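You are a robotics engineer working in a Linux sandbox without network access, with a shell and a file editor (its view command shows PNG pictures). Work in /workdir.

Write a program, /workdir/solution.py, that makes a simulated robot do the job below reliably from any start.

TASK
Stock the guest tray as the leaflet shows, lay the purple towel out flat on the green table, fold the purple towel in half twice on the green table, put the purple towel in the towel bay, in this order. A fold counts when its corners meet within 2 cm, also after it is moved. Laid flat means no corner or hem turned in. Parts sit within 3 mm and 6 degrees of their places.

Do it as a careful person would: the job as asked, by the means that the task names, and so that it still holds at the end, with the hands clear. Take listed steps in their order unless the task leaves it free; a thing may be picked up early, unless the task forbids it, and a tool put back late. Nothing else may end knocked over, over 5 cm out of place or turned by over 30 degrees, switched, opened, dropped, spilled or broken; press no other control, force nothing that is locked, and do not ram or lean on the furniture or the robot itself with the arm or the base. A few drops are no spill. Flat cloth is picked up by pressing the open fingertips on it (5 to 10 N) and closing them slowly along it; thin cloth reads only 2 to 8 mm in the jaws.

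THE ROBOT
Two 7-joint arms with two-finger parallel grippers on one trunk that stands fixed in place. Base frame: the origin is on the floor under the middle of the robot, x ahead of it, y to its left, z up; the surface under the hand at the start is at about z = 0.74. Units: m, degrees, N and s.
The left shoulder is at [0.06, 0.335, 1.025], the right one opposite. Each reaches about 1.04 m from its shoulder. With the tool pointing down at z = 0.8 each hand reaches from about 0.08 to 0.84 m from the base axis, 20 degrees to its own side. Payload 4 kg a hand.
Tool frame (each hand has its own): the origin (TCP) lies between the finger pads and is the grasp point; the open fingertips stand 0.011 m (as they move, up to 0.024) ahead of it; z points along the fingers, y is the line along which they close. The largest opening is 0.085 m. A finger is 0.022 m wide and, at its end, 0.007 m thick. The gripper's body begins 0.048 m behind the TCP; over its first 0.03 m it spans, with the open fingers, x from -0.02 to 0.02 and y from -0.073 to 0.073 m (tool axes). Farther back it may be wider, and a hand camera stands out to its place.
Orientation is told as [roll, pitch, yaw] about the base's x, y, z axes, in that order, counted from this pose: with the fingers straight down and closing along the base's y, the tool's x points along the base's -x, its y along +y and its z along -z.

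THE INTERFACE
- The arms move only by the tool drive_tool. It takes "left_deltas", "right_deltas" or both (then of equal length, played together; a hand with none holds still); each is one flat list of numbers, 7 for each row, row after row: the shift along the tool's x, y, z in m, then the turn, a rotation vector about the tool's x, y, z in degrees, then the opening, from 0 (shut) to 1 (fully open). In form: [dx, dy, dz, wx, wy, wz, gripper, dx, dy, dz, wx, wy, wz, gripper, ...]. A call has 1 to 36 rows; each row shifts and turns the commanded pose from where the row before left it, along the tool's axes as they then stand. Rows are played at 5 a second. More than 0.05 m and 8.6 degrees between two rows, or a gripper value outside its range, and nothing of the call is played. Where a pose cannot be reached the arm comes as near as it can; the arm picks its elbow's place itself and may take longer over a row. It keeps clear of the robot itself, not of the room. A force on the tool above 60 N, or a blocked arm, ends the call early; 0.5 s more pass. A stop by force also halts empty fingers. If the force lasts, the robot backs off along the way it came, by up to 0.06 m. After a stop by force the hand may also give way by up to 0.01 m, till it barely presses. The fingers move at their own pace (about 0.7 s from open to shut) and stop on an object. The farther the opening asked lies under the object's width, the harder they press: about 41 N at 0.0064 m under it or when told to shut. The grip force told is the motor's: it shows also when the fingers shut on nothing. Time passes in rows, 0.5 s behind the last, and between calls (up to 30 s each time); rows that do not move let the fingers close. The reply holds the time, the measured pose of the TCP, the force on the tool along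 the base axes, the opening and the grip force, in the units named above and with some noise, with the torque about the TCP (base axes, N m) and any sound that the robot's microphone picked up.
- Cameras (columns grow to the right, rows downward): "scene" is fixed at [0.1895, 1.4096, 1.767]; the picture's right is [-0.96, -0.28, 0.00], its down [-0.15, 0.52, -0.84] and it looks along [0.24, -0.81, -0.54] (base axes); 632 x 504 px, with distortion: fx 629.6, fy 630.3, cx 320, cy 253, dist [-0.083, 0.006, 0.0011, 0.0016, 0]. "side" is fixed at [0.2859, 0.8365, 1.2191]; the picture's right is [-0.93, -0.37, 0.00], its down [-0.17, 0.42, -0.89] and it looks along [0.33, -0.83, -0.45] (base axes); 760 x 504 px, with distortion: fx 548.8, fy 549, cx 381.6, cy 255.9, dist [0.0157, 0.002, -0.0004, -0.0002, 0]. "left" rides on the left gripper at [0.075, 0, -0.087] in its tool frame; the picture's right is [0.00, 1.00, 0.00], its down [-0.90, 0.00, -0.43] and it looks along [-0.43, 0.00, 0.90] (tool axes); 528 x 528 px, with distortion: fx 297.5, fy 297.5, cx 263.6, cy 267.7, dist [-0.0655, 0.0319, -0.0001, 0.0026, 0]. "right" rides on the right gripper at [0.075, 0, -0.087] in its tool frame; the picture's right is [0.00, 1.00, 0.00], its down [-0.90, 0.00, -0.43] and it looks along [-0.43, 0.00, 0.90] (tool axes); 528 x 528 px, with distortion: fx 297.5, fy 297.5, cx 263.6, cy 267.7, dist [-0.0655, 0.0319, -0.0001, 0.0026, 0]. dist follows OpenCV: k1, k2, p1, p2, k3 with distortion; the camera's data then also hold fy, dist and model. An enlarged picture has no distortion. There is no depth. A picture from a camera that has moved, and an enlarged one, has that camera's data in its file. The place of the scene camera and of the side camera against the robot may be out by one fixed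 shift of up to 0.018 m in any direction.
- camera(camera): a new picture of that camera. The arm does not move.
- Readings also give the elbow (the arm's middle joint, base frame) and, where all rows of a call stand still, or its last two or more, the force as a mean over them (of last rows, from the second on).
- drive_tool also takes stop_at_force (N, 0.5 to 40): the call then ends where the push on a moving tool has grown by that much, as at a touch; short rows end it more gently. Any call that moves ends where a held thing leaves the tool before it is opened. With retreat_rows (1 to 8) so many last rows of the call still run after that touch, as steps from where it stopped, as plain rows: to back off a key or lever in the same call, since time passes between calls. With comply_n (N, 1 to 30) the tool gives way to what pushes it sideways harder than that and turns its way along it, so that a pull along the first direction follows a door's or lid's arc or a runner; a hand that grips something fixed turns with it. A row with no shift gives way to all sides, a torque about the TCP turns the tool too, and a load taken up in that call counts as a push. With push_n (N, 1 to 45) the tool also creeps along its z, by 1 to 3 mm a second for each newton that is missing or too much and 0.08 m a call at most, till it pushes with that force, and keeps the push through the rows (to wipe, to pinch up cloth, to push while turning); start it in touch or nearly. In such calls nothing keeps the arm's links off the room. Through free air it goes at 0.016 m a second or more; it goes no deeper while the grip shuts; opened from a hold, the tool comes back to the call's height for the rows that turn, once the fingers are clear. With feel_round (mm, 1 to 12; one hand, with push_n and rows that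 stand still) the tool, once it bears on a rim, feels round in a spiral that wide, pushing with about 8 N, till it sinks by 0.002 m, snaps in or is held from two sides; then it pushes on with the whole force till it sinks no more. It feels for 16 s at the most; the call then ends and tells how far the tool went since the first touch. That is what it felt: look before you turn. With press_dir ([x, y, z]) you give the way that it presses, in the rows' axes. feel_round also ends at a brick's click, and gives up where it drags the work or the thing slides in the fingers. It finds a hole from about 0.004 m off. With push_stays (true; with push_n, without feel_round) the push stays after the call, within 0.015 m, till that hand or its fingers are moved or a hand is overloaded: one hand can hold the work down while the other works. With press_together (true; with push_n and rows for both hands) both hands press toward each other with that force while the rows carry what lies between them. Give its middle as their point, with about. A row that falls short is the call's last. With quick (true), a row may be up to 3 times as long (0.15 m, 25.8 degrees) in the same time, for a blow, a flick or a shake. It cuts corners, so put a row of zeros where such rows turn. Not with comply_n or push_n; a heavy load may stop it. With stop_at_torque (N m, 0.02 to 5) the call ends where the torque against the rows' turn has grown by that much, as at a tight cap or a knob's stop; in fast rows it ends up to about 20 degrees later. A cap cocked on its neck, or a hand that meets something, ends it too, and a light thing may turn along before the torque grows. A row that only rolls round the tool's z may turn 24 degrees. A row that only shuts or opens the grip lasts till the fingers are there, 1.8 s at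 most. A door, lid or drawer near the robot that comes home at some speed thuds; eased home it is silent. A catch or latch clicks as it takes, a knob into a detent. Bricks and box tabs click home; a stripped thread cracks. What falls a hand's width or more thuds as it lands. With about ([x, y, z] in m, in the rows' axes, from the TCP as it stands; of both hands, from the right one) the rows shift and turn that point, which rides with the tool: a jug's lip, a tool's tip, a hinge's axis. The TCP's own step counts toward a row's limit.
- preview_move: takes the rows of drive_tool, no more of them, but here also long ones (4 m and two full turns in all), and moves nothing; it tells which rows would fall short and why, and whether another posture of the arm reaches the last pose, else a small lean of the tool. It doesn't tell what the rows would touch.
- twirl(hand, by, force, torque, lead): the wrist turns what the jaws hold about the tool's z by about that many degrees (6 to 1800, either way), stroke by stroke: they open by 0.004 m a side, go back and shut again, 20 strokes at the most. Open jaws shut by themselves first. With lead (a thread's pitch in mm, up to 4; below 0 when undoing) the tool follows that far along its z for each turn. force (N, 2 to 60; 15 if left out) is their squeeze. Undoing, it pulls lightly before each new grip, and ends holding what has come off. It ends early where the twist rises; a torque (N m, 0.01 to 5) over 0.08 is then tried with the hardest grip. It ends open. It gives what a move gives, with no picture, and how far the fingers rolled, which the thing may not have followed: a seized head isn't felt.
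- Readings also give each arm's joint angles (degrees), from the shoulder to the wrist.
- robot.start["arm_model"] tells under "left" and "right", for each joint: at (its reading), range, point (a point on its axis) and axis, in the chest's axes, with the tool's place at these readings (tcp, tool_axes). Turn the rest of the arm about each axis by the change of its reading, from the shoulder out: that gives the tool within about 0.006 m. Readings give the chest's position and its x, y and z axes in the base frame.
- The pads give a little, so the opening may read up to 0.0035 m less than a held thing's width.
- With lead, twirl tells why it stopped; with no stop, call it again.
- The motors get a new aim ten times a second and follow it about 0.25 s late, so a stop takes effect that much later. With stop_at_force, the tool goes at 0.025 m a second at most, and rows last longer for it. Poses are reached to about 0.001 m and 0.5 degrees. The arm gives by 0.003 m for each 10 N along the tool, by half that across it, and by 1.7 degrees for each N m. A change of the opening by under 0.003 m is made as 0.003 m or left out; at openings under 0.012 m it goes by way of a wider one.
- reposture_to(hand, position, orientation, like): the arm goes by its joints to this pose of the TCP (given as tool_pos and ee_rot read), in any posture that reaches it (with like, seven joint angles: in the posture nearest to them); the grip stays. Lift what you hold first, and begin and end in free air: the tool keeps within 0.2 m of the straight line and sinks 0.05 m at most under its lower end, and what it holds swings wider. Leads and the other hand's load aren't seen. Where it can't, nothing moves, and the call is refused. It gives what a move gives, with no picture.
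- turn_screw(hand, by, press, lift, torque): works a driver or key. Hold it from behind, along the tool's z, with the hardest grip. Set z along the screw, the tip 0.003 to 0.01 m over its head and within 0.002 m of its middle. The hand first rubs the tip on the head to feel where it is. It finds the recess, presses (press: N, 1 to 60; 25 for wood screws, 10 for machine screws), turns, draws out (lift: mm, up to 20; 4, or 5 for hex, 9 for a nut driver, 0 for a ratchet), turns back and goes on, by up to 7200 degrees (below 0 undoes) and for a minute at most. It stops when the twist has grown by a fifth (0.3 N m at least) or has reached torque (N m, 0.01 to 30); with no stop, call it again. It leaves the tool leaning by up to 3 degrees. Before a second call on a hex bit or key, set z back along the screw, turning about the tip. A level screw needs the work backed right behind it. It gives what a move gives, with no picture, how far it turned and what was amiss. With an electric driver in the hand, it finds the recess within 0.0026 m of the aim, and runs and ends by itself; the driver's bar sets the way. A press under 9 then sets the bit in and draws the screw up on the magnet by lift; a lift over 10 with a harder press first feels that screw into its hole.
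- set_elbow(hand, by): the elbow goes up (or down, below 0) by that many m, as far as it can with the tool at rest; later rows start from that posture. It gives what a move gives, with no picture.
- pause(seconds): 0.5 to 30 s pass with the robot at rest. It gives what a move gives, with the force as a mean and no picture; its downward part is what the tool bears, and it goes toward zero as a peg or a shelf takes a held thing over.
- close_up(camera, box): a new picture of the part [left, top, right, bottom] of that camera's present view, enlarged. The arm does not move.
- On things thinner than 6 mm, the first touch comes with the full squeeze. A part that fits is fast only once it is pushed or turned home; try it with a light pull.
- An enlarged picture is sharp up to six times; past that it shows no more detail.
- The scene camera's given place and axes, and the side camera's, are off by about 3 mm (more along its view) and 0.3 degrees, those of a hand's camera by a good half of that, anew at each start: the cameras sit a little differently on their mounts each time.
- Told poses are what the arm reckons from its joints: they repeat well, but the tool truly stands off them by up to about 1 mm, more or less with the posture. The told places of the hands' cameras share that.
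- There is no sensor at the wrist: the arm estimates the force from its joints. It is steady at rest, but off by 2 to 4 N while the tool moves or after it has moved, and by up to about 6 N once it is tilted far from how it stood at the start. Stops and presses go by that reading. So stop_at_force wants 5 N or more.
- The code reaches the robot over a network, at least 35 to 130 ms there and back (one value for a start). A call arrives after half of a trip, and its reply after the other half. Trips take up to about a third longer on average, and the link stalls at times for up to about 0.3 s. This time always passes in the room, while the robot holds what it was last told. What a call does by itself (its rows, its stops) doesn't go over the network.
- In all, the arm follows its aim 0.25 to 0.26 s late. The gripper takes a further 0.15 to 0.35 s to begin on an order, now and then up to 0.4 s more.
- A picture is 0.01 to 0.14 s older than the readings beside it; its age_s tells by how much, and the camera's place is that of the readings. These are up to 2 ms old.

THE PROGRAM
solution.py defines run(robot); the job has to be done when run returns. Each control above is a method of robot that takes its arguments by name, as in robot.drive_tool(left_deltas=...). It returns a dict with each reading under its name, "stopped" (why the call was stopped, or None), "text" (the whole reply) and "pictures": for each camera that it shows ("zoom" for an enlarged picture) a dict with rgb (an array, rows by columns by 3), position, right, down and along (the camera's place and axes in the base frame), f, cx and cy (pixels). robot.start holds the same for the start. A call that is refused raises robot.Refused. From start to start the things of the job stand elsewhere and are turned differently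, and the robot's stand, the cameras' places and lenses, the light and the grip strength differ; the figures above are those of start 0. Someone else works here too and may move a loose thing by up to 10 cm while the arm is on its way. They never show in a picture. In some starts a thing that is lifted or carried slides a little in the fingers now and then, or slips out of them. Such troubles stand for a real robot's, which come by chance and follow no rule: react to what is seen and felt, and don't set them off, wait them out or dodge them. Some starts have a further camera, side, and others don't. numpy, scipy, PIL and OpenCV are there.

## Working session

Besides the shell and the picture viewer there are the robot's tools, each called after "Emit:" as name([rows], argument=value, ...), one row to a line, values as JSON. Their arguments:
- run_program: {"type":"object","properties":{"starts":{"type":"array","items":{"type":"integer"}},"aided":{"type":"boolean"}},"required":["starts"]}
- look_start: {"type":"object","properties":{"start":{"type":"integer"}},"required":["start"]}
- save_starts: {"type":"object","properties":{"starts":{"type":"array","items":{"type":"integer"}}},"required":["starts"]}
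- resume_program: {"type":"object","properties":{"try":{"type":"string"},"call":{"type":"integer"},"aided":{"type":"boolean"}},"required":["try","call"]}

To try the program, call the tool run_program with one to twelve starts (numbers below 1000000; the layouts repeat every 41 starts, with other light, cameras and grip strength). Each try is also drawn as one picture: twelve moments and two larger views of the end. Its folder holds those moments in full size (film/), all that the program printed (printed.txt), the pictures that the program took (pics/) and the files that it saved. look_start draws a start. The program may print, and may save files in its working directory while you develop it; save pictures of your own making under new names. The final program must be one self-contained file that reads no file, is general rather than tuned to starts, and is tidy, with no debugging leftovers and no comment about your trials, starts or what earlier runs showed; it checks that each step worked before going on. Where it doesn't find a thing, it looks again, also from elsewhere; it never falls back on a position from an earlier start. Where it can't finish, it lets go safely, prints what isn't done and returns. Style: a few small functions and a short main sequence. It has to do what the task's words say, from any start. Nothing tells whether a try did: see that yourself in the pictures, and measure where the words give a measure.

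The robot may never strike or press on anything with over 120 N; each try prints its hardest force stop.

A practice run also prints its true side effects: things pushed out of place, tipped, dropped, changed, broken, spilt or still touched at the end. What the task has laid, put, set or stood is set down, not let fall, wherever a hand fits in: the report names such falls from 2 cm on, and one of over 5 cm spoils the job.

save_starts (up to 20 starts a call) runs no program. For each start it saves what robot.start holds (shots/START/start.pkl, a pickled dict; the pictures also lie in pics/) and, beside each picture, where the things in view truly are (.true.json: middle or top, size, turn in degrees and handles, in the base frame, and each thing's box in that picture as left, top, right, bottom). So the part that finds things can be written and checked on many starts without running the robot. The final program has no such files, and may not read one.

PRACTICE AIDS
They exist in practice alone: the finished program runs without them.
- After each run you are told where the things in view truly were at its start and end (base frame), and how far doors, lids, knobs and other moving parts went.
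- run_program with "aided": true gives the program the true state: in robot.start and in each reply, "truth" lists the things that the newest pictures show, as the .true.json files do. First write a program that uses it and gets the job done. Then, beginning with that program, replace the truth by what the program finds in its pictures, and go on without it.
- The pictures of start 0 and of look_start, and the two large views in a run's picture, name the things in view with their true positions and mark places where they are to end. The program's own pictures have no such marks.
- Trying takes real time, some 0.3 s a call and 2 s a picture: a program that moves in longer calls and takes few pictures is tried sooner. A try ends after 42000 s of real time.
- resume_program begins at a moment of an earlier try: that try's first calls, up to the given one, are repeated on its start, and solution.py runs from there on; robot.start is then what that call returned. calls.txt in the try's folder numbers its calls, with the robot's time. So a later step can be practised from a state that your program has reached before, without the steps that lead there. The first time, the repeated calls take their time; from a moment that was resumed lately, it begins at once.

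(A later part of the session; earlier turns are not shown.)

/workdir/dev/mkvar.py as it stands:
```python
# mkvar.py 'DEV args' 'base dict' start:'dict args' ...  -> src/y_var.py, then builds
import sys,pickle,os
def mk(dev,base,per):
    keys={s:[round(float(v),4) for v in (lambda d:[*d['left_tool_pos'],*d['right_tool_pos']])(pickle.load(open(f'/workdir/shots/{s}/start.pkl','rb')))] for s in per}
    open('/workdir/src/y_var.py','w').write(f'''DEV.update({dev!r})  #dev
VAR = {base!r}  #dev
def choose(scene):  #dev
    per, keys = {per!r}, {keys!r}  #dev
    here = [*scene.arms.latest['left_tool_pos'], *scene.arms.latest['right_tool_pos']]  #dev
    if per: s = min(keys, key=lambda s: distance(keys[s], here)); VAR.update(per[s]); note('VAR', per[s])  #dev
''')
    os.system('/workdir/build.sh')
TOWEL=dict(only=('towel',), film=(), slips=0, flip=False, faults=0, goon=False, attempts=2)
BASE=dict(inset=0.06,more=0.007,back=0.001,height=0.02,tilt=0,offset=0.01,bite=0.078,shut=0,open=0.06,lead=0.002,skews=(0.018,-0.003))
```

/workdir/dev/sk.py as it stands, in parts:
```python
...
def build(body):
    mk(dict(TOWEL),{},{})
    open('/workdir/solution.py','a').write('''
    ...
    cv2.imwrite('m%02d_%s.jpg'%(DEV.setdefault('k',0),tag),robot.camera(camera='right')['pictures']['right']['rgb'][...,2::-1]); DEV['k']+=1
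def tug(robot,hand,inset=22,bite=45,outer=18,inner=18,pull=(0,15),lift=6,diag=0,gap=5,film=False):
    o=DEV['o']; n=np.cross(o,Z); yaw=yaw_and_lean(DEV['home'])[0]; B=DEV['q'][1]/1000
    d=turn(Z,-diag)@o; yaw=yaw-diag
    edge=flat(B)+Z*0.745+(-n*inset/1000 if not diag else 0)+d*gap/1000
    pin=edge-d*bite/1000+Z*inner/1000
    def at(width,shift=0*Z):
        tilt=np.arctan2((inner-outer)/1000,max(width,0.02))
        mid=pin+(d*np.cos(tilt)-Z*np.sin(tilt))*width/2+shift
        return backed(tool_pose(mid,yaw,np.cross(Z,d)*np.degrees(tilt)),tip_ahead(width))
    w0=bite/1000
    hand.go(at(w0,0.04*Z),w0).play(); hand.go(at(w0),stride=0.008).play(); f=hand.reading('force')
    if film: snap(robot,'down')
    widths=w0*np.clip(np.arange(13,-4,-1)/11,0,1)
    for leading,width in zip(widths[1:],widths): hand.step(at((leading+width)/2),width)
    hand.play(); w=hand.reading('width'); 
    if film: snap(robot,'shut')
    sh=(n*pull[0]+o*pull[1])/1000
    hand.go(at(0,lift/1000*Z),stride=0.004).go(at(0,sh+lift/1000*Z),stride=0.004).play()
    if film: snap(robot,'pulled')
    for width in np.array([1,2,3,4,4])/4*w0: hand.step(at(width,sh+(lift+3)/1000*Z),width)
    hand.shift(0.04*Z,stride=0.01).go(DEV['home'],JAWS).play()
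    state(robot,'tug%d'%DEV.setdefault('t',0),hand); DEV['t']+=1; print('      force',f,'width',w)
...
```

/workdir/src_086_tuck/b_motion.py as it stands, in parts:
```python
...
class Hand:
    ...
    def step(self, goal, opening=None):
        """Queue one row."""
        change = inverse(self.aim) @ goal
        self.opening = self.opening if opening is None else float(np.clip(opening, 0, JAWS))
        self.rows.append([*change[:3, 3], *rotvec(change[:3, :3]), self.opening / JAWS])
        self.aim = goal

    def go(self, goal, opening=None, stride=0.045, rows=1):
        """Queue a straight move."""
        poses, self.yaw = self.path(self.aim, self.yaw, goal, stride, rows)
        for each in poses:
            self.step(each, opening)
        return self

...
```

View /workdir/view/tug.png

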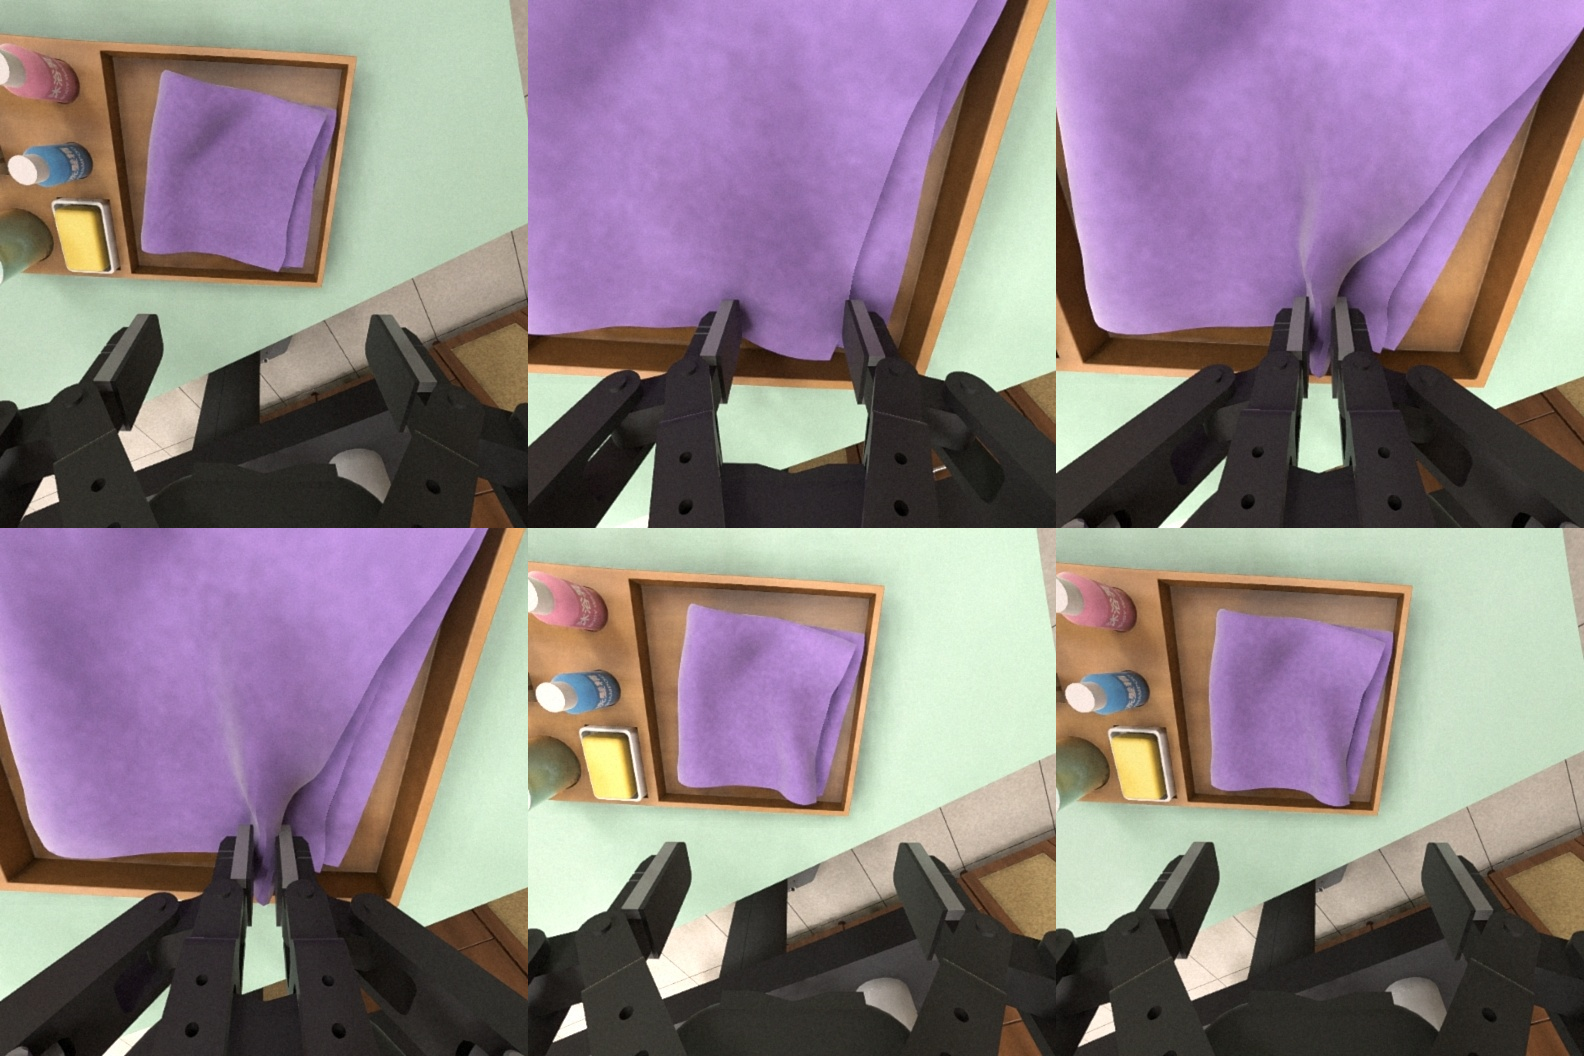

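View /workdir/runs/087_start840/film.png

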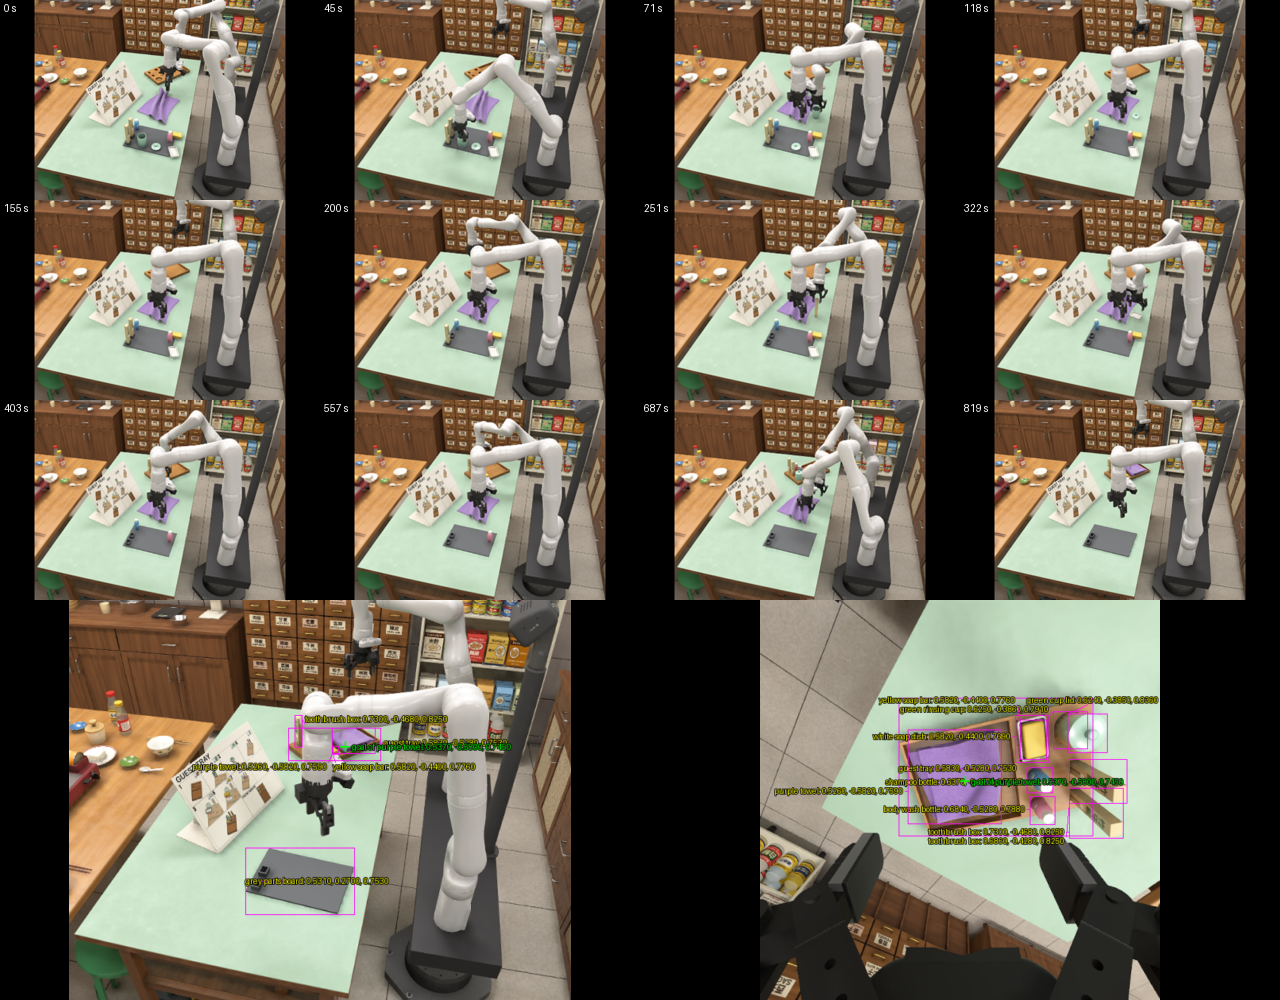

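```bash
cd /workdir && tail -8 runs/087_start840/calls.txt | cut -c1-150; tail -6 runs/080_start650/calls.txt | cut -c1-150; cd dev && python3 -c "
from sk import *
build('tug(robot,hand,pull=(0,0)); tug(robot,hand,pull=(0,0))')"
```

```text
386 792.8 s drive_tool
387 796.2 s drive_tool
388 803.5 s drive_tool
389 807.7 s drive_tool
390 810.7 s drive_tool
391 816.9 s drive_tool
392 817.0 s camera
393 819.0 s drive_tool
68 137.3 s drive_tool
69 141.3 s drive_tool
70 144.3 s drive_tool
71 149.8 s drive_tool
72 149.8 s camera
73 152.4 s drive_tool
2175 solution.py
```

Emit:
resume_program(try="087_start840", call=392, aided=true)

```text
start 840: the program ran to its end; ended at 844 s after 14 calls; force stops 0; side effects: none; picture: runs/088_start840/film.png
truly, at the start (base frame, m): guest tray middle [0.583, -0.528, 0.753], turned -41.0 degrees; green rinsing cup middle [0.57, 0.322, 0.784], turned -94.0 degrees; green cup lid middle [0.48, 0.329, 0.761], turned -94.0 degrees; shampoo bottle middle [0.641, 0.201, 0.79], turned -94.0 degrees; body wash bottle middle [0.407, 0.26, 0.79], turned 80.0 degrees; white soap dish middle [0.367, 0.346, 0.754], turned 115.0 degrees; yellow soap bar middle [0.369, 0.209, 0.758], turned 6.0 degrees; toothbrush box middle [0.656, 0.336, 0.827], turned -94.0 degrees; toothbrush box middle [0.652, 0.276, 0.827], turned -94.0 degrees; purple towel middle [0.548, -0.073, 0.754], its own corners [[0.697, 0.021, 0.743], [0.465, 0.117, 0.744], [0.411, -0.17, 0.743], [0.594, -0.26, 0.758]], 63% lying open; green table top [0.72, -0.1, 0.74], turned -90.0 degrees; towel bay top [0.537, -0.58, 0.745], turned -41.0 degrees; grey parts board middle [0.531, 0.27, 0.753], turned -94.0 degrees
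truly, at the end (base frame, m): guest tray middle [0.583, -0.528, 0.753], turned -41.0 degrees; green rinsing cup middle [0.625, -0.386, 0.791], turned -103.0 degrees; green cup lid middle [0.624, -0.385, 0.836], turned -105.0 degrees; shampoo bottle middle [0.637, -0.487, 0.788], turned -41.0 degrees; body wash bottle middle [0.684, -0.528, 0.788], turned -42.0 degrees; white soap dish middle [0.582, -0.44, 0.769], turned 139.0 degrees; yellow soap bar middle [0.582, -0.44, 0.776], turned -41.0 degrees; toothbrush box middle [0.73, -0.468, 0.825], turned 139.0 degrees; toothbrush box middle [0.686, -0.428, 0.825], turned -41.0 degrees; purple towel middle [0.532, -0.576, 0.76], its own corners [[0.436, -0.553, 0.761], [0.441, -0.555, 0.793], [0.427, -0.573, 0.748], [0.428, -0.573, 0.754]], 26% lying open; green table top [0.72, -0.1, 0.74], turned -90.0 degrees; towel bay top [0.537, -0.58, 0.745], turned -41.0 degrees; grey parts board middle [0.531, 0.27, 0.753], turned -94.0 degrees
start ABD  -3, 14  -1, -8   0,  0 C [85 80] z [10 23  3  9] top 50 [22]
tug0 ABD   2,  3  -4,-12  -1,  0 C [87 73] z [14 42  3  9] top 50 [16]
      force [-0.3, -1.2, 1.3] width 0.0064
tug1 ABD   6,-21   1,-23  -1, -1 C [87 66] z [16 48  3  9] top 49 [22]
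      force [0.4, 0.0, 1.2] width 0.0075
```

```bash
cd /workdir && python3 -c "
import cv2,numpy as np
d='runs/088_start840/'
ims=[cv2.imread(d+n) for n in ['k_start.jpg','k_tug0.jpg','k_tug1.jpg']]
cv2.imwrite('view/tug.png',np.hstack(ims))"
```

```text
(no output)
```

View /workdir/view/tug.png

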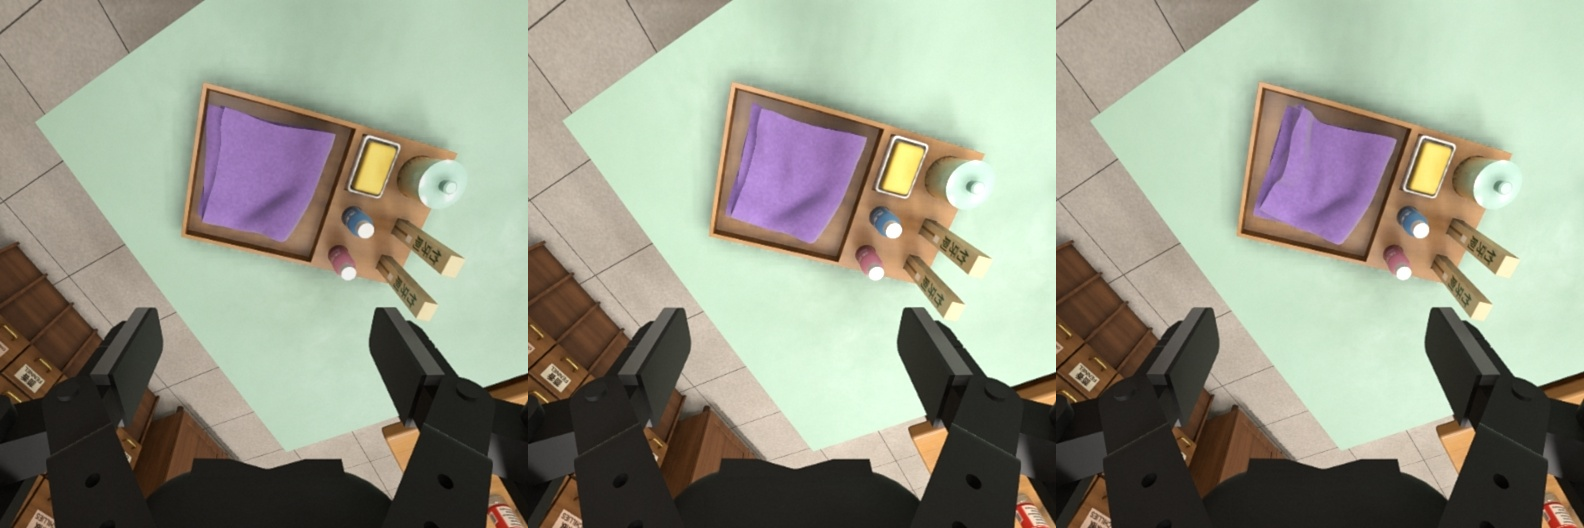

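```bash
cd /workdir/dev && python3 - <<'E'
s=open('sk.py').read()
s=s.replace("def tug(robot,hand,inset=22,bite=45,outer=18,inner=18,pull=(0,15),lift=6,diag=0,gap=5,film=False):","def tug(robot,hand,inset=22,bite=45,outer=18,inner=18,pull=(0,15),lift=6,diag=0,gap=5,film=False,down=3,wide=None,onward=0):")
s=s.replace("    for width in np.array([1,2,3,4,4])/4*w0: hand.step(at(width,sh+(lift+3)/1000*Z),width)\n","    hand.go(at(0,sh+down/1000*Z),stride=0.004)\n    for part in np.array([1,2,3,4,4])/4: width=part*(wide/1000 if wide else w0); hand.step(at(width,sh+down/1000*Z+o*onward/1000*part),width)\n")
open('sk.py','w').write(s)
E
python3 -c "
from sk import *
build('tug(robot,hand,outer=22,inner=19,pull=(0,18),lift=10,down=6,wide=55,onward=8,film=True)')"
```

```text
2175 solution.py
```

Emit:
resume_program(try="087_start840", call=392, aided=true)

```text
start 840: the program ran to its end; ended at 832 s after 11 calls; force stops 0; side effects: none; picture: runs/089_start840/film.png
truly, at the start (base frame, m): guest tray middle [0.583, -0.528, 0.753], turned -41.0 degrees; green rinsing cup middle [0.57, 0.322, 0.784], turned -94.0 degrees; green cup lid middle [0.48, 0.329, 0.761], turned -94.0 degrees; shampoo bottle middle [0.641, 0.201, 0.79], turned -94.0 degrees; body wash bottle middle [0.407, 0.26, 0.79], turned 80.0 degrees; white soap dish middle [0.367, 0.346, 0.754], turned 115.0 degrees; yellow soap bar middle [0.369, 0.209, 0.758], turned 6.0 degrees; toothbrush box middle [0.656, 0.336, 0.827], turned -94.0 degrees; toothbrush box middle [0.652, 0.276, 0.827], turned -94.0 degrees; purple towel middle [0.548, -0.073, 0.754], its own corners [[0.697, 0.021, 0.743], [0.465, 0.117, 0.744], [0.411, -0.17, 0.743], [0.594, -0.26, 0.758]],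 63% lying open; green table top [0.72, -0.1, 0.74], turned -90.0 degrees; towel bay top [0.537, -0.58, 0.745], turned -41.0 degrees; grey parts board middle [0.531, 0.27, 0.753], turned -94.0 degrees
truly, at the end (base frame, m): guest tray middle [0.583, -0.528, 0.753], turned -41.0 degrees; green rinsing cup middle [0.625, -0.386, 0.791], turned -103.0 degrees; green cup lid middle [0.624, -0.385, 0.836], turned -105.0 degrees; shampoo bottle middle [0.637, -0.487, 0.788], turned -41.0 degrees; body wash bottle middle [0.684, -0.528, 0.788], turned -42.0 degrees; white soap dish middle [0.582, -0.44, 0.769], turned 139.0 degrees; yellow soap bar middle [0.582, -0.44, 0.776], turned -41.0 degrees; toothbrush box middle [0.73, -0.468, 0.825], turned 139.0 degrees; toothbrush box middle [0.686, -0.428, 0.825], turned -41.0 degrees; purple towel middle [0.524, -0.584, 0.759], its own corners [[0.413, -0.6, 0.754], [0.418, -0.592, 0.771], [0.42, -0.587, 0.748], [0.421, -0.587, 0.754]], 26% lying open; green table top [0.72, -0.1, 0.74], turned -90.0 degrees; towel bay top [0.537, -0.58, 0.745], turned -41.0 degrees; grey parts board middle [0.531, 0.27, 0.753], turned -94.0 degrees
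start ABD  -3, 14  -1, -8   0,  0 C [85 80] z [10 23  3  9] top 50 [22]
tug0 ABD  -3, 14  -2,  5  -1, -1 C [83 82] z [ 9 26  3  9] top 49 [15]
      force [-0.7, -1.3, 1.5] width 0.0041
```

```bash
cd /workdir && python3 -c "
import cv2,numpy as np
d='runs/089_start840/'
ims=[cv2.imread(d+n) for n in ['m00_down.jpg','m01_shut.jpg','m02_pulled.jpg','k_tug0.jpg']]
cv2.imwrite('view/tug.png',cv2.resize(np.hstack(ims),None,fx=0.75,fy=0.75,interpolation=cv2.INTER_AREA))"; cd dev; python3 -c "
from sk import *
build('tug(robot,hand,outer=25,inner=22,pull=(0,24),lift=8,down=3,wide=55,onward=8)')"
```

```text
2175 solution.py
```

View /workdir/view/tug.png

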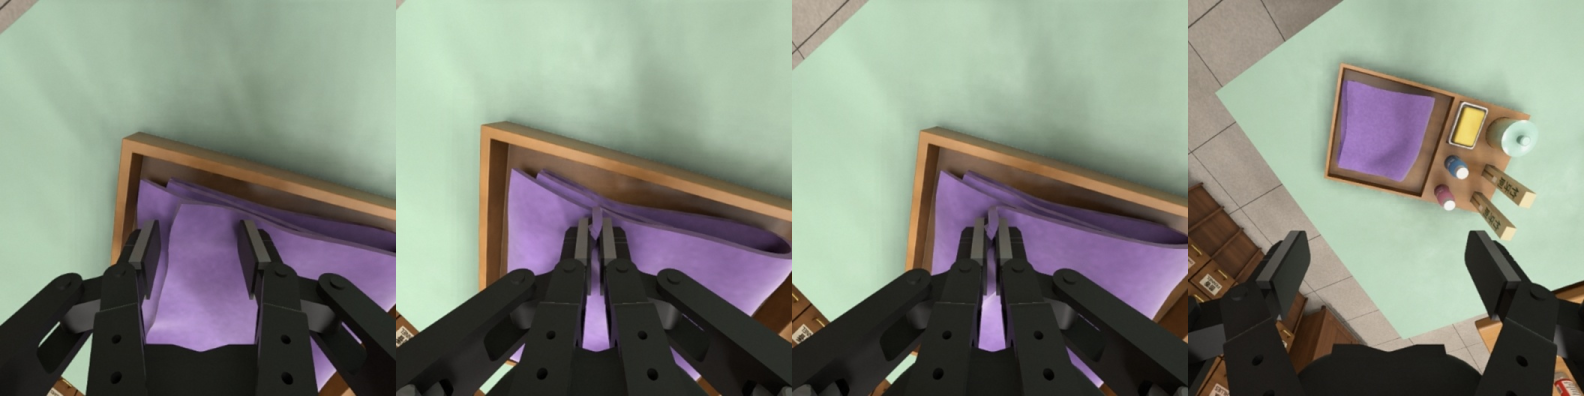

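Emit:
resume_program(try="087_start840", call=392, aided=true)

```text
start 840: the program ran to its end; ended at 833 s after 8 calls; force stops 0; side effects: none; picture: runs/090_start840/film.png
truly, at the start (base frame, m): guest tray middle [0.583, -0.528, 0.753], turned -41.0 degrees; green rinsing cup middle [0.57, 0.322, 0.784], turned -94.0 degrees; green cup lid middle [0.48, 0.329, 0.761], turned -94.0 degrees; shampoo bottle middle [0.641, 0.201, 0.79], turned -94.0 degrees; body wash bottle middle [0.407, 0.26, 0.79], turned 80.0 degrees; white soap dish middle [0.367, 0.346, 0.754], turned 115.0 degrees; yellow soap bar middle [0.369, 0.209, 0.758], turned 6.0 degrees; toothbrush box middle [0.656, 0.336, 0.827], turned -94.0 degrees; toothbrush box middle [0.652, 0.276, 0.827], turned -94.0 degrees; purple towel middle [0.548, -0.073, 0.754], its own corners [[0.697, 0.021, 0.743], [0.465, 0.117, 0.744], [0.411, -0.17, 0.743], [0.594, -0.26, 0.758]], 63% lying open; green table top [0.72, -0.1, 0.74], turned -90.0 degrees; towel bay top [0.537, -0.58, 0.745], turned -41.0 degrees; grey parts board middle [0.531, 0.27, 0.753], turned -94.0 degrees
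truly, at the end (base frame, m): guest tray middle [0.583, -0.528, 0.753], turned -41.0 degrees; green rinsing cup middle [0.625, -0.386, 0.791], turned -103.0 degrees; green cup lid middle [0.624, -0.385, 0.836], turned -105.0 degrees; shampoo bottle middle [0.637, -0.487, 0.788], turned -41.0 degrees; body wash bottle middle [0.684, -0.528, 0.788], turned -42.0 degrees; white soap dish middle [0.582, -0.44, 0.769], turned 139.0 degrees; yellow soap bar middle [0.582, -0.44, 0.776], turned -41.0 degrees; toothbrush box middle [0.73, -0.468, 0.825], turned 139.0 degrees; toothbrush box middle [0.686, -0.428, 0.825], turned -41.0 degrees; purple towel middle [0.524, -0.582, 0.759], its own corners [[0.412, -0.593, 0.755], [0.415, -0.582, 0.767], [0.421, -0.58, 0.748], [0.421, -0.58, 0.754]], 26% lying open; green table top [0.72, -0.1, 0.74], turned -90.0 degrees; towel bay top [0.537, -0.58, 0.745], turned -41.0 degrees; grey parts board middle [0.531, 0.27, 0.753], turned -94.0 degrees
start ABD  -3, 14  -1, -8   0,  0 C [85 80] z [10 23  3  9] top 50 [22]
tug0 ABD  -2, 16   3,  5   0,  0 C [87 76] z [10 22  3  9] top 48 [15]
      force [-0.3, -0.9, 1.4] width 0.0035
```

```bash
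cd /workdir/dev; python3 -c "
from sk import *
build('tug(robot,hand,outer=22,inner=22,pull=(0,28),lift=8,down=8,wide=50,onward=6,bite=46,gap=4,inset=20); tug(robot,hand,outer=22,inner=22,pull=(0,20),lift=8,down=8,wide=50,onward=6,bite=46,gap=4,inset=20)')"; sed -n '/^def layer_corners/,/^def laying/p' ../src_086_tuck/h_towel.py; diff ../src_086_tuck/y_dev.py ../src/y_dev.py
```

```text
2175 solution.py
def layer_corners(scene, hand, corner, axes):
    """Look straight down on the folded towel's corners. Tells where the top one is, and the lower one that stands out most."""
    tool = tool_pose(corner + 0.15 * Z, heading(corner - hand.shoulder) + 90 * hand.side)
    travel(scene, hand, within_reach(hand, moved(tool, flat(corner - place(tool, CAMERA_MOUNT)))), JAWS).arrive()
    view, steps = scene.look(hand), np.arange(-0.06, 0.025, 0.001)
    points = corner + steps[:, None, None] * axes[0] + steps[:, None] * axes[1]
    towel = largest(sample(view.coloured(TOWEL_COLOUR), view.project(points)) > 0.5)
    shade = ndimage.gaussian_filter(sample(view.rgb, view.project(points))[..., 1], 0.7)
    top = largest(towel & (shade > 0.9 * ndimage.maximum_filter(shade * ndimage.binary_erosion(towel), 7)))
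    upper, *lower = (points[mask][(points[mask] @ weights @ [1, 1]).argmax()]
                     for mask, weights in ((top, axes.T), (towel, axes.T * (2, 1)), (towel, axes.T * (1, 2))))
    cnote(view, corner, axes, upper, lower)  #dev
    return upper, max(lower, key=lambda point: distance(point, upper))


def even_corners(scene, outline, open_end, floor):
    """Tuck in a lower corner of the folded towel for as long as one stands far out from under the top one."""
    hand, axes = scene.arms.right, np.array([open_end, np.cross(open_end, Z)])
    corner = flat(max(outline.corners, key=lambda corner: corner @ axes.sum(0))) + Z * (floor + 0.014)
    for _ in range(3):
        upper, lower = layer_corners(scene, hand, corner, axes)
        outward, along = sorted(axes, key=lambda axis: (upper - lower) @ axis)
        proud = (lower - upper) @ outward
        if proud < 0.011 or distance(upper, lower) < VAR.get('limit', 0.017):
            return
        V = VAR['kinds'][int(DEV['rng'].integers(len(VAR['kinds'])))]; note('TUCK', V)  #dev
        edge, obstacles = lower - 0.013 * along - V['face'] * outward - 0.007 * Z, Obstacles(scene)
        options = [Pinch(hand, edge, outward, sense, proud + V['hold'], V['layers']) for sense in (1, -1)]
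        pinch = max(options, key=lambda option: ease(obstacles, option, [option.start]))
        gap = min(obstacles.gaps(place(pinch.start, hand_points(round(1000 * pinch.width))))[1:], default=1)
        note('   ease', round(gap, 4), mm(place(inverse(scene.bay), lower)))  #dev
        if gap < 0.0005:
            return
        hover(scene, [pinch])
        draw_in(scene, [pinch], pinch.width - proud + V['rest'])
        note('   pressed', hand.reading('force'), round(place(hand.aim, tip_ahead(hand.opening) * Z)[2] - floor, 4))  #dev
        let_go(scene, [hand], (0.012 * Z, hand.opening + 0.004))


def laying(pinch, outline, tips, outward, ending):
70,74d69
< def cnote(view, corner, axes, upper, lower):  #dev
<     t = [t for t in DEV.get('truth') or [] if t['name'] == 'purple towel' and 'own_corners' in t]  #dev
<     q = np.array(t[0]['own_corners']) if t else np.zeros((4, 3)); l = max(lower, key=lambda point: distance(point, upper))  #dev
<     note('CORNERS', repr((mm((l - upper) @ axes.T), mm((upper - q[1]) @ axes.T), mm((q - corner) @ axes.T), mm(q[:, 2] - corner[2] + 0.014), round(corner[2], 3), round(angle_between(view.position - corner, Z)))))  #dev
<     pickle.dump(dict(true=q, corner=corner, axes=axes, views=[(np.uint8(np.clip(view.rgb * 200, 0, 255)), view.position, view.matrix, np.packbits(view.free))]), open('c%03d.pkl' % DEV['n'], 'wb'))  #dev
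```

Emit:
resume_program(try="087_start840", call=392, aided=true)

```text
start 840: the program ran to its end; ended at 847 s after 14 calls; force stops 0; side effects: none; picture: runs/091_start840/film.png
truly, at the start (base frame, m): guest tray middle [0.583, -0.528, 0.753], turned -41.0 degrees; green rinsing cup middle [0.57, 0.322, 0.784], turned -94.0 degrees; green cup lid middle [0.48, 0.329, 0.761], turned -94.0 degrees; shampoo bottle middle [0.641, 0.201, 0.79], turned -94.0 degrees; body wash bottle middle [0.407, 0.26, 0.79], turned 80.0 degrees; white soap dish middle [0.367, 0.346, 0.754], turned 115.0 degrees; yellow soap bar middle [0.369, 0.209, 0.758], turned 6.0 degrees; toothbrush box middle [0.656, 0.336, 0.827], turned -94.0 degrees; toothbrush box middle [0.652, 0.276, 0.827], turned -94.0 degrees; purple towel middle [0.548, -0.073, 0.754], its own corners [[0.697, 0.021, 0.743], [0.465, 0.117, 0.744], [0.411, -0.17, 0.743], [0.594, -0.26, 0.758]], 63% lying open; green table top [0.72, -0.1, 0.74], turned -90.0 degrees; towel bay top [0.537, -0.58, 0.745], turned -41.0 degrees; grey parts board middle [0.531, 0.27, 0.753], turned -94.0 degrees
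truly, at the end (base frame, m): guest tray middle [0.583, -0.528, 0.753], turned -41.0 degrees; green rinsing cup middle [0.625, -0.386, 0.791], turned -103.0 degrees; green cup lid middle [0.624, -0.385, 0.836], turned -105.0 degrees; shampoo bottle middle [0.637, -0.487, 0.788], turned -41.0 degrees; body wash bottle middle [0.684, -0.528, 0.788], turned -42.0 degrees; white soap dish middle [0.582, -0.44, 0.769], turned 139.0 degrees; yellow soap bar middle [0.582, -0.44, 0.776], turned -41.0 degrees; toothbrush box middle [0.73, -0.468, 0.825], turned 139.0 degrees; toothbrush box middle [0.686, -0.428, 0.825], turned -41.0 degrees; purple towel middle [0.523, -0.584, 0.759], its own corners [[0.412, -0.598, 0.748], [0.413, -0.6, 0.758], [0.425, -0.574, 0.748], [0.426, -0.575, 0.754]], 26% lying open; green table top [0.72, -0.1, 0.74], turned -90.0 degrees; towel bay top [0.537, -0.58, 0.745], turned -41.0 degrees; grey parts board middle [0.531, 0.27, 0.753], turned -94.0 degrees
start ABD  -3, 14  -1, -8   0,  0 C [85 80] z [10 23  3  9] top 50 [22]
tug0 ABD  -2, 14  -3, 13   1, -1 C [84 79] z [ 9 18  3  9] top 50 [15]
      force [-1.0, -0.6, 1.9] width 0.0043
tug1 ABD  -6, 27  -8, 27  -1,  0 C [88 68] z [ 3 13  3  9] top 49 [28]
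      force [-0.4, 0.0, 2.1] width 0.0049
```

```bash
cd /workdir && grep -h "   ease" runs/08[56]_*/log.txt | awk '{print $5,$6,$7,$8}' | grep -v "^1 " | head -50; cat src/f_planning.py
```

```text
-0.98   
0.0078   
0.0078   
0.02   
0.02   
-0.98   
0.003   
0.02   
0.02   
0.02   
0.02   
0.0009   
0.0016   
0.02   
0.0043   
0.0062   
-0.98   
-0.9994   
0.02   
0.02   
0.0   
0.0008   
0.02   
0.02   
0.02   
0.02   
0.0039 [88, -85, 14]
0.0079 [81, -88, 14]
0.0058 [76, -92, 14]
0.1374 [-199, 411, 8]
0.1456 [-200, 414, 8]
0.143 [-200, 415, 8]
0.0076 [-88, -81, 14]
0.0063 [-92, -74, 14]
0.0048 [-93, -72, 14]
0.0054 [83, -80, 14]
0.0071 [81, -82, 14]
0.0079 [83, -82, 14]
0.0034 [-83, -84, 14]
0.0058 [-83, -86, 14]
0.008 [-86, -82, 14]
0.0079 [-89, -79, 14]
0.0 [89, -76, 14]
0.0525 [-115, -190, 8]
0.0519 [-121, -190, 8]
0.0521 [-123, -190, 8]
0.0 [91, -81, 14]
0.0482 [-159, -183, 9]
0.0472 [-163, -185, 9]
0.0453 [-170, -188, 9]

# ---------------------------------------------------------------- planning

BACK_OFF = 0.065
PICK_ROOM, PUT_ROOM = 0.016, 0.009  # how much wider than a part the jaws open
APART = 0.21  # how far a working hand keeps from the parked one
LEANS = sorted([*range(-165, 181, 15), -23, 23], key=abs)
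RIGHTING = pose(0.023 * X, turn(Y, 60)) @ pose(-0.023 * X)  # a lid that is let go leaning like this tips onto its foot


@lru_cache(maxsize=None)
def hand_points(millimetres):
    """Points all over the gripper's surface at this opening."""
    points = []
    for low, high in hand_blocks(millimetres / 1000):
        spacing = 0.007 if high[2] > -0.02 else 0.014
        grid = np.array(list(itertools.product(*(np.linspace(a, b, 2 + int((b - a) / spacing)) for a, b in zip(low, high)))))
        points.append(grid[(np.isclose(grid, low) | np.isclose(grid, high)).any(1)])
    return np.vstack(points)


def backed(tool, by=BACK_OFF):
    return tool @ pose(-Z * by)


def at_least(tool, height):
    return moved(tool, Z * max(0, height - tool[2, 3]))


class Obstacles:
    """Everything known to be in a hand's way, as boxes and upright cylinders."""

    def __init__(self, scene, but=None, towel=False):
        self.blocks = [(pose((0, 0, -0.5)), np.array([0.17, 0.6, 0.4]), 0)]  # the robot's own stand
        for thing in [scene.tray, scene.board, scene.leaflet, *scene.holders, *scene.parts]:
            if thing.frame is not None and thing is not but:
                for block in thing.shape.blocks or thing.shape.solids:
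                    half = np.ptp(block, axis=0) / 2
                    self.add(thing.frame @ pose(block.min(0) + half), half, 0 if thing.shape.symmetry else half[0])
        if towel and scene.towel.any():
            middle, size, yaw = cv2.minAreaRect(np.float32(GRID[scene.towel][:, :2]))
            self.add(pose((*middle, TABLE), turn(Z, yaw)), np.array([size[0] / 2, size[1] / 2, 0.04]), 0.02)

    def add(self, frame, half, corner):
        self.blocks.append((inverse(frame), half, corner))

    def gaps(self, points):
        """How near the points come to the table and to each block."""
        middle = (points.min(0) + points.max(0)) / 2
        radius = distance(points.max(0), middle)
        gaps = [points[:, 2].min() - TABLE]
        for into, half, corner in self.blocks:
            if np.linalg.norm(np.maximum(abs(place(into, middle)) - half, 0)) < radius + 0.03:
                x, y, z = (abs(place(into, points)) - half + (corner, corner, 0)).T
                side = np.hypot(np.maximum(x, 0), np.maximum(y, 0)) - corner
                gaps.append(np.hypot(np.maximum(side, 0), np.maximum(z, 0)).min())
        return np.array(gaps)


def routes(hand, goal):
    """The corners of ways to a pose: straight ones and then ones that swing aside, the lowest first."""
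    aside = np.cross(Z, unit(flat(goal[:3, 3] - hand.aim[:3, 3])))
    for detour, height in itertools.product((0, 0.1, -0.1), np.arange(min(hand.aim[2, 3], goal[2, 3]), 1.16, 0.015)):
        over = at_least(goal, height)
        via = moved(over, detour * aside)
        if not detour or keeps_its_side(hand, via):
            yield [within_reach(hand, corner) for corner in (at_least(hand.aim, height), via, over, goal)]


def travel(scene, hand, goal, opening=None):
    """Queue a move to a pose, by the first route that passes everything."""
    obstacles = Obstacles(scene, but=hand.load, towel=True)
    points = hand_points(round(1000 * max(hand.opening, opening or 0)))
    if hand.load:
        load = hand.load.shape
        points = np.vstack([points, place(hand.held, load.points[::3]), place(hand.held, (load.points[::3] + load.middle) / 2)])

    def gap(tool):
        return min(obstacles.gaps(place(tool, points)).min(), hand.posture(tool)[1] - 0.24)

    def passes(route, margin):
        start, yaw = hand.aim, hand.yaw
        for corner, need in zip(route, (min(margin, gap(start)) - 0.003, margin, margin, min(margin, gap(goal)) - 0.003)):
            way, yaw = hand.path(start, yaw, corner, 0.02)
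            if any(gap(tool) < need for tool in way):
                return False
            start = corner
        return True

    clear = (route for margin in (0.018, 0.006) for route in routes(hand, goal) if passes(route, margin))
    route = next(clear, None) or [within_reach(hand, corner) for corner in (at_least(hand.aim, 1.15), at_least(goal, 1.15), goal)]
    if len(route) < 4 or not passes(route, 0.018) or not np.allclose(route[1], route[2]): note('ROUTE', hand.name, len(route), [mm(c[:3, 3]) for c in route], round(gap(hand.aim), 3), round(gap(goal), 3))  #dev
    for corner in route:
        if not np.allclose(corner, hand.aim, atol=1e-5):
            hand.go(corner, opening, 0.025 if hand.load else 0.045).step(hand.aim)
    return hand


def within_reach(hand, tool):
    """The pose, drawn in toward the shoulder if the arm is too short for it."""
    while hand.posture(tool)[1] > 0.73:
        tool = moved(tool, 0.003 * unit(flat(hand.shoulder - backed(tool, WRIST_TO_TOOL)[:3, 3])))
    return tool


def keeps_its_side(hand, tool):
    ends = place(tool, [0 * Z, -WRIST_TO_TOOL * Z])
    return (hand.side * (ends[:, 1] - PARKING[hand.other.name][1])).min() > APART


def park(scene, hand):
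    spot = scene.lookout(hand, PARKING[hand.name])
    if not np.allclose(hand.aim, spot, atol=0.02):
        travel(scene, hand, spot, JAWS)
    hand.arrive()


@dataclass
class Plan:
    """A way to move a part: the tool's pose in the part's frame, and the part's pose at the end."""
    cost: float
    hand: Hand
    grip: np.ndarray
    width: float
    goal: np.ndarray


def cheapest(plans):
    return min(plans, key=lambda plan: plan.cost, default=None)


def grips(part, lean):
    """(tool pose in the part's frame, width) for each direction in which the jaws can close on it."""
    sine, cosine, middle = abs(np.sin(np.radians(lean))), np.cos(np.radians(lean)), part.shape.middle
    tips = middle + (Z * (part.pinch + 8 * sine) / 1000 - middle) * cosine
    for angle in range(0, 360, 90 if part.shape.symmetry else 15):
        width = part.width / 1000 if part.width else part.shape.size[1 - angle // 90 % 2]
        past_axis = (min(width, 0.056) - 0.015) / 4 * sine ** 2
        if part.shape is LID and abs(lean) > 60:  # by its rim instead of its knob
            tips, width, past_axis = 0.0075 * Z, LID.size[0], 0.008
        yield backed(pose(tips, turn(Z, angle) @ turn(Y, lean) @ DOWN), tip_ahead(width) - past_axis), width


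def standing(shape, start, spot, step):
    """The poses in which a part that comes from this pose can be let go, so that it stands on a spot."""
    lean = RIGHTING if shape is LID and tilt_of(start) > 60 else np.eye(4)
    return [pose(spot, turn(Z, yaw)) @ lean for yaw in range(0, 360, step)]


def settled(shape, frame):
    """Where a part comes to rest that is let go in this pose."""
    return frame @ inverse(RIGHTING) if shape is LID and 45 < tilt_of(frame) < 75 else frame


class Planner:
    """Chooses how to take hold of one part, so that the hand is clear both there and at the goal."""

    def __init__(self, scene, part):
        self.scene, self.part, self.costs = scene, part, {}
        self.obstacles = Obstacles(scene, but=part)

    def cost(self, hand, tool, width, room):
        key = hand, width, room, (np.round(tool, 3) + 0.0).tobytes()
        if key not in self.costs:
            self.costs[key] = np.inf
            if tool[2, 2] < -0.45 and keeps_its_side(hand, tool) and hand.reaches(tool) and hand.reaches(backed(tool)):
                opened = hand_points(round(1000 * min(width + room, JAWS)))
                points = [place(backed(tool, by), opened) for by in (0, 0.03, BACK_OFF)]
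                gaps = self.obstacles.gaps(np.vstack(points + [place(tool, hand_points(round(1000 * width)))]))
                if gaps.min() > 0.0008:
                    _, span, _, _, winding = hand.posture(tool)
                    self.costs[key] = (2 * np.square(np.maximum(1 - gaps / 0.015, 0)).sum()
                                       + max(abs(winding) - 150, 0) / 30 + max(span - 0.69, 0) * 10)
        return self.costs[key]

    def viewing(self, tool, goal):
        """What it costs if the camera at this pose has a poor view of the seat and the tray."""
        camera, hole = place(tool, CAMERA_MOUNT) + Z * self.part.depth, goal[:3, 3] + Z * self.part.depth
        hidden = self.obstacles.gaps(np.linspace(camera, hole, 30)[:-6]).min() < 0.009
        off_axis = angle_between(tool[:3, :3] @ CAMERA_AXIS, hole - camera)
        return (2.5 * hidden + max(off_axis - 20, 0) / 3
                + angle_between(flat(tool[:3, 0]), flat(self.scene.tray.middle - hole)) / 90)

    def plans(self, hand, start, goals, seating=False):
        """The possible plans to take the part from a pose to one of the goals."""
        found = []
        for lean in LEANS:
            if found and cheapest(found).cost < abs(lean) / 15 + 1.5:
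                break
            for grip, width in grips(self.part, lean):
                pick = start @ grip
                if abs(pick[2, 1]) > 0.4 or np.isinf(self.cost(hand, pick, width, PICK_ROOM)):
                    continue
                yaw = hand.unwound(pick)
                cost = (self.cost(hand, pick, width, PICK_ROOM) + abs(lean) / 20 + abs(yaw - hand.yaw) / 500
                        + 2 * abs(pick[2, 1]) + max(angle_between(pick[:3, 2], -Z) - 45, 0) / 20)
                for goal in goals:
                    put = goal @ grip
                    total = cost + self.cost(hand, put, width, PUT_ROOM)
                    if np.isfinite(total):
                        total += abs(hand.unwound(put) - yaw) / 400 + (self.viewing(put, goal) if seating else 0)
                        found.append(Plan(total, hand, grip, width, goal))
        return found

    def to_seat(self, start):
        """The best plan for the right hand to take the part from this pose to its seat, if any."""
        seat, shape = self.scene.seat(self.part), self.part.shape
        goals = [seat @ pose(rotation=turn(Z, spin)) for spin in range(0, 360, 360 if shape.label else shape.symmetry or 15)]
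        return cheapest(self.plans(self.scene.arms.right, start, goals, seating=True))

    def to_relay(self):
        """The best plan to stand the part where the right hand can take it on from, if any."""
        shape = self.part.shape
        for spot, hand in itertools.product(relay_spots(self.scene, self.part), self.scene.arms.hands):
            goals = standing(shape, self.part.frame, spot, 15)
            plans = self.plans(hand, self.part.frame, goals)
            best = [cheapest(plan for plan in plans if plan.goal is goal) for goal in goals]
            best = sorted(filter(None, best), key=lambda plan: plan.cost)[:24 if shape.label else 12 if shape.symmetry else 1]
            options = [(plan.cost + onward.cost, plan) for plan in best if (onward := self.to_seat(settled(shape, plan.goal)))]
            if options:
                return min(options, key=by_score)[1]
        return None

    def to_turn_over(self):
        """The best plan to lay an awkward part down on its side, turned so that it can be stood up, if any."""
        hands, shape = self.scene.arms.hands, self.part.shape
        for spot in relay_spots(self.scene, self.part):
            upright = standing(shape, pose(spot, shape.sides[0]), spot, 45)
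            options = []
            for yaw, tip in itertools.product(range(0, 360, 30), shape.sides):
                goals = [resting(shape, turn(Z, yaw) @ tip @ turn(Z, roll), spot, TABLE)
                         for roll in range(0, 360, 180 if shape.symmetry else 30)]
                there = cheapest(plan for hand in hands for plan in self.plans(hand, self.part.frame, goals))
                onward = there and cheapest(plan for hand in hands for plan in self.plans(hand, there.goal, upright))
                options += [(there.cost + onward.cost, there)] if onward else []
            if options:
                return min(options, key=by_score)[1]
        return None


def relay_spots(scene, part):
    """Bare spots of the table that both hands reach, the roomiest first."""
    on_table = place(part.frame, part.shape.points)[:, 2].min() < TABLE + 0.003
    bare = scene.bare | (away_from(part.middle) < 0.04) & scene.table & ~scene.towel & on_table
    bare &= ~scene.tray.covers(GRID) & ~scene.board.covers(GRID)
    for other in scene.parts:
        if other is not part and other.frame is not None:
            bare &= away_from(other.middle) > 0.04
    room = ndimage.distance_transform_edt(ndimage.binary_closing(bare, iterations=2)) * CELL
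    worth = np.minimum(room, 0.055) + 0.3 * np.minimum(ndimage.distance_transform_edt(scene.table) * CELL, 0.15)
    worth -= 0.04 * abs(GRID[..., 1] - (scene.tray.middle[1] + 0.42)) + 0.1 * np.maximum(GRID[..., 0] - 0.5, 0)
    for hand in scene.arms.hands:
        worth -= np.maximum(away_from(hand.shoulder) - 0.66, 0) + np.maximum(0.33 - away_from(hand.shoulder), 0)
    worth[(room < 0.035) | (GRID[..., 1] > PARKING['left'][1] - APART - 0.02)] = -1
    for _ in range(3):
        spot = GRID[np.unravel_index(worth.argmax(), worth.shape)]
        if worth.max() > -1:
            yield spot
        worth[away_from(spot) < 0.06] = -1
```

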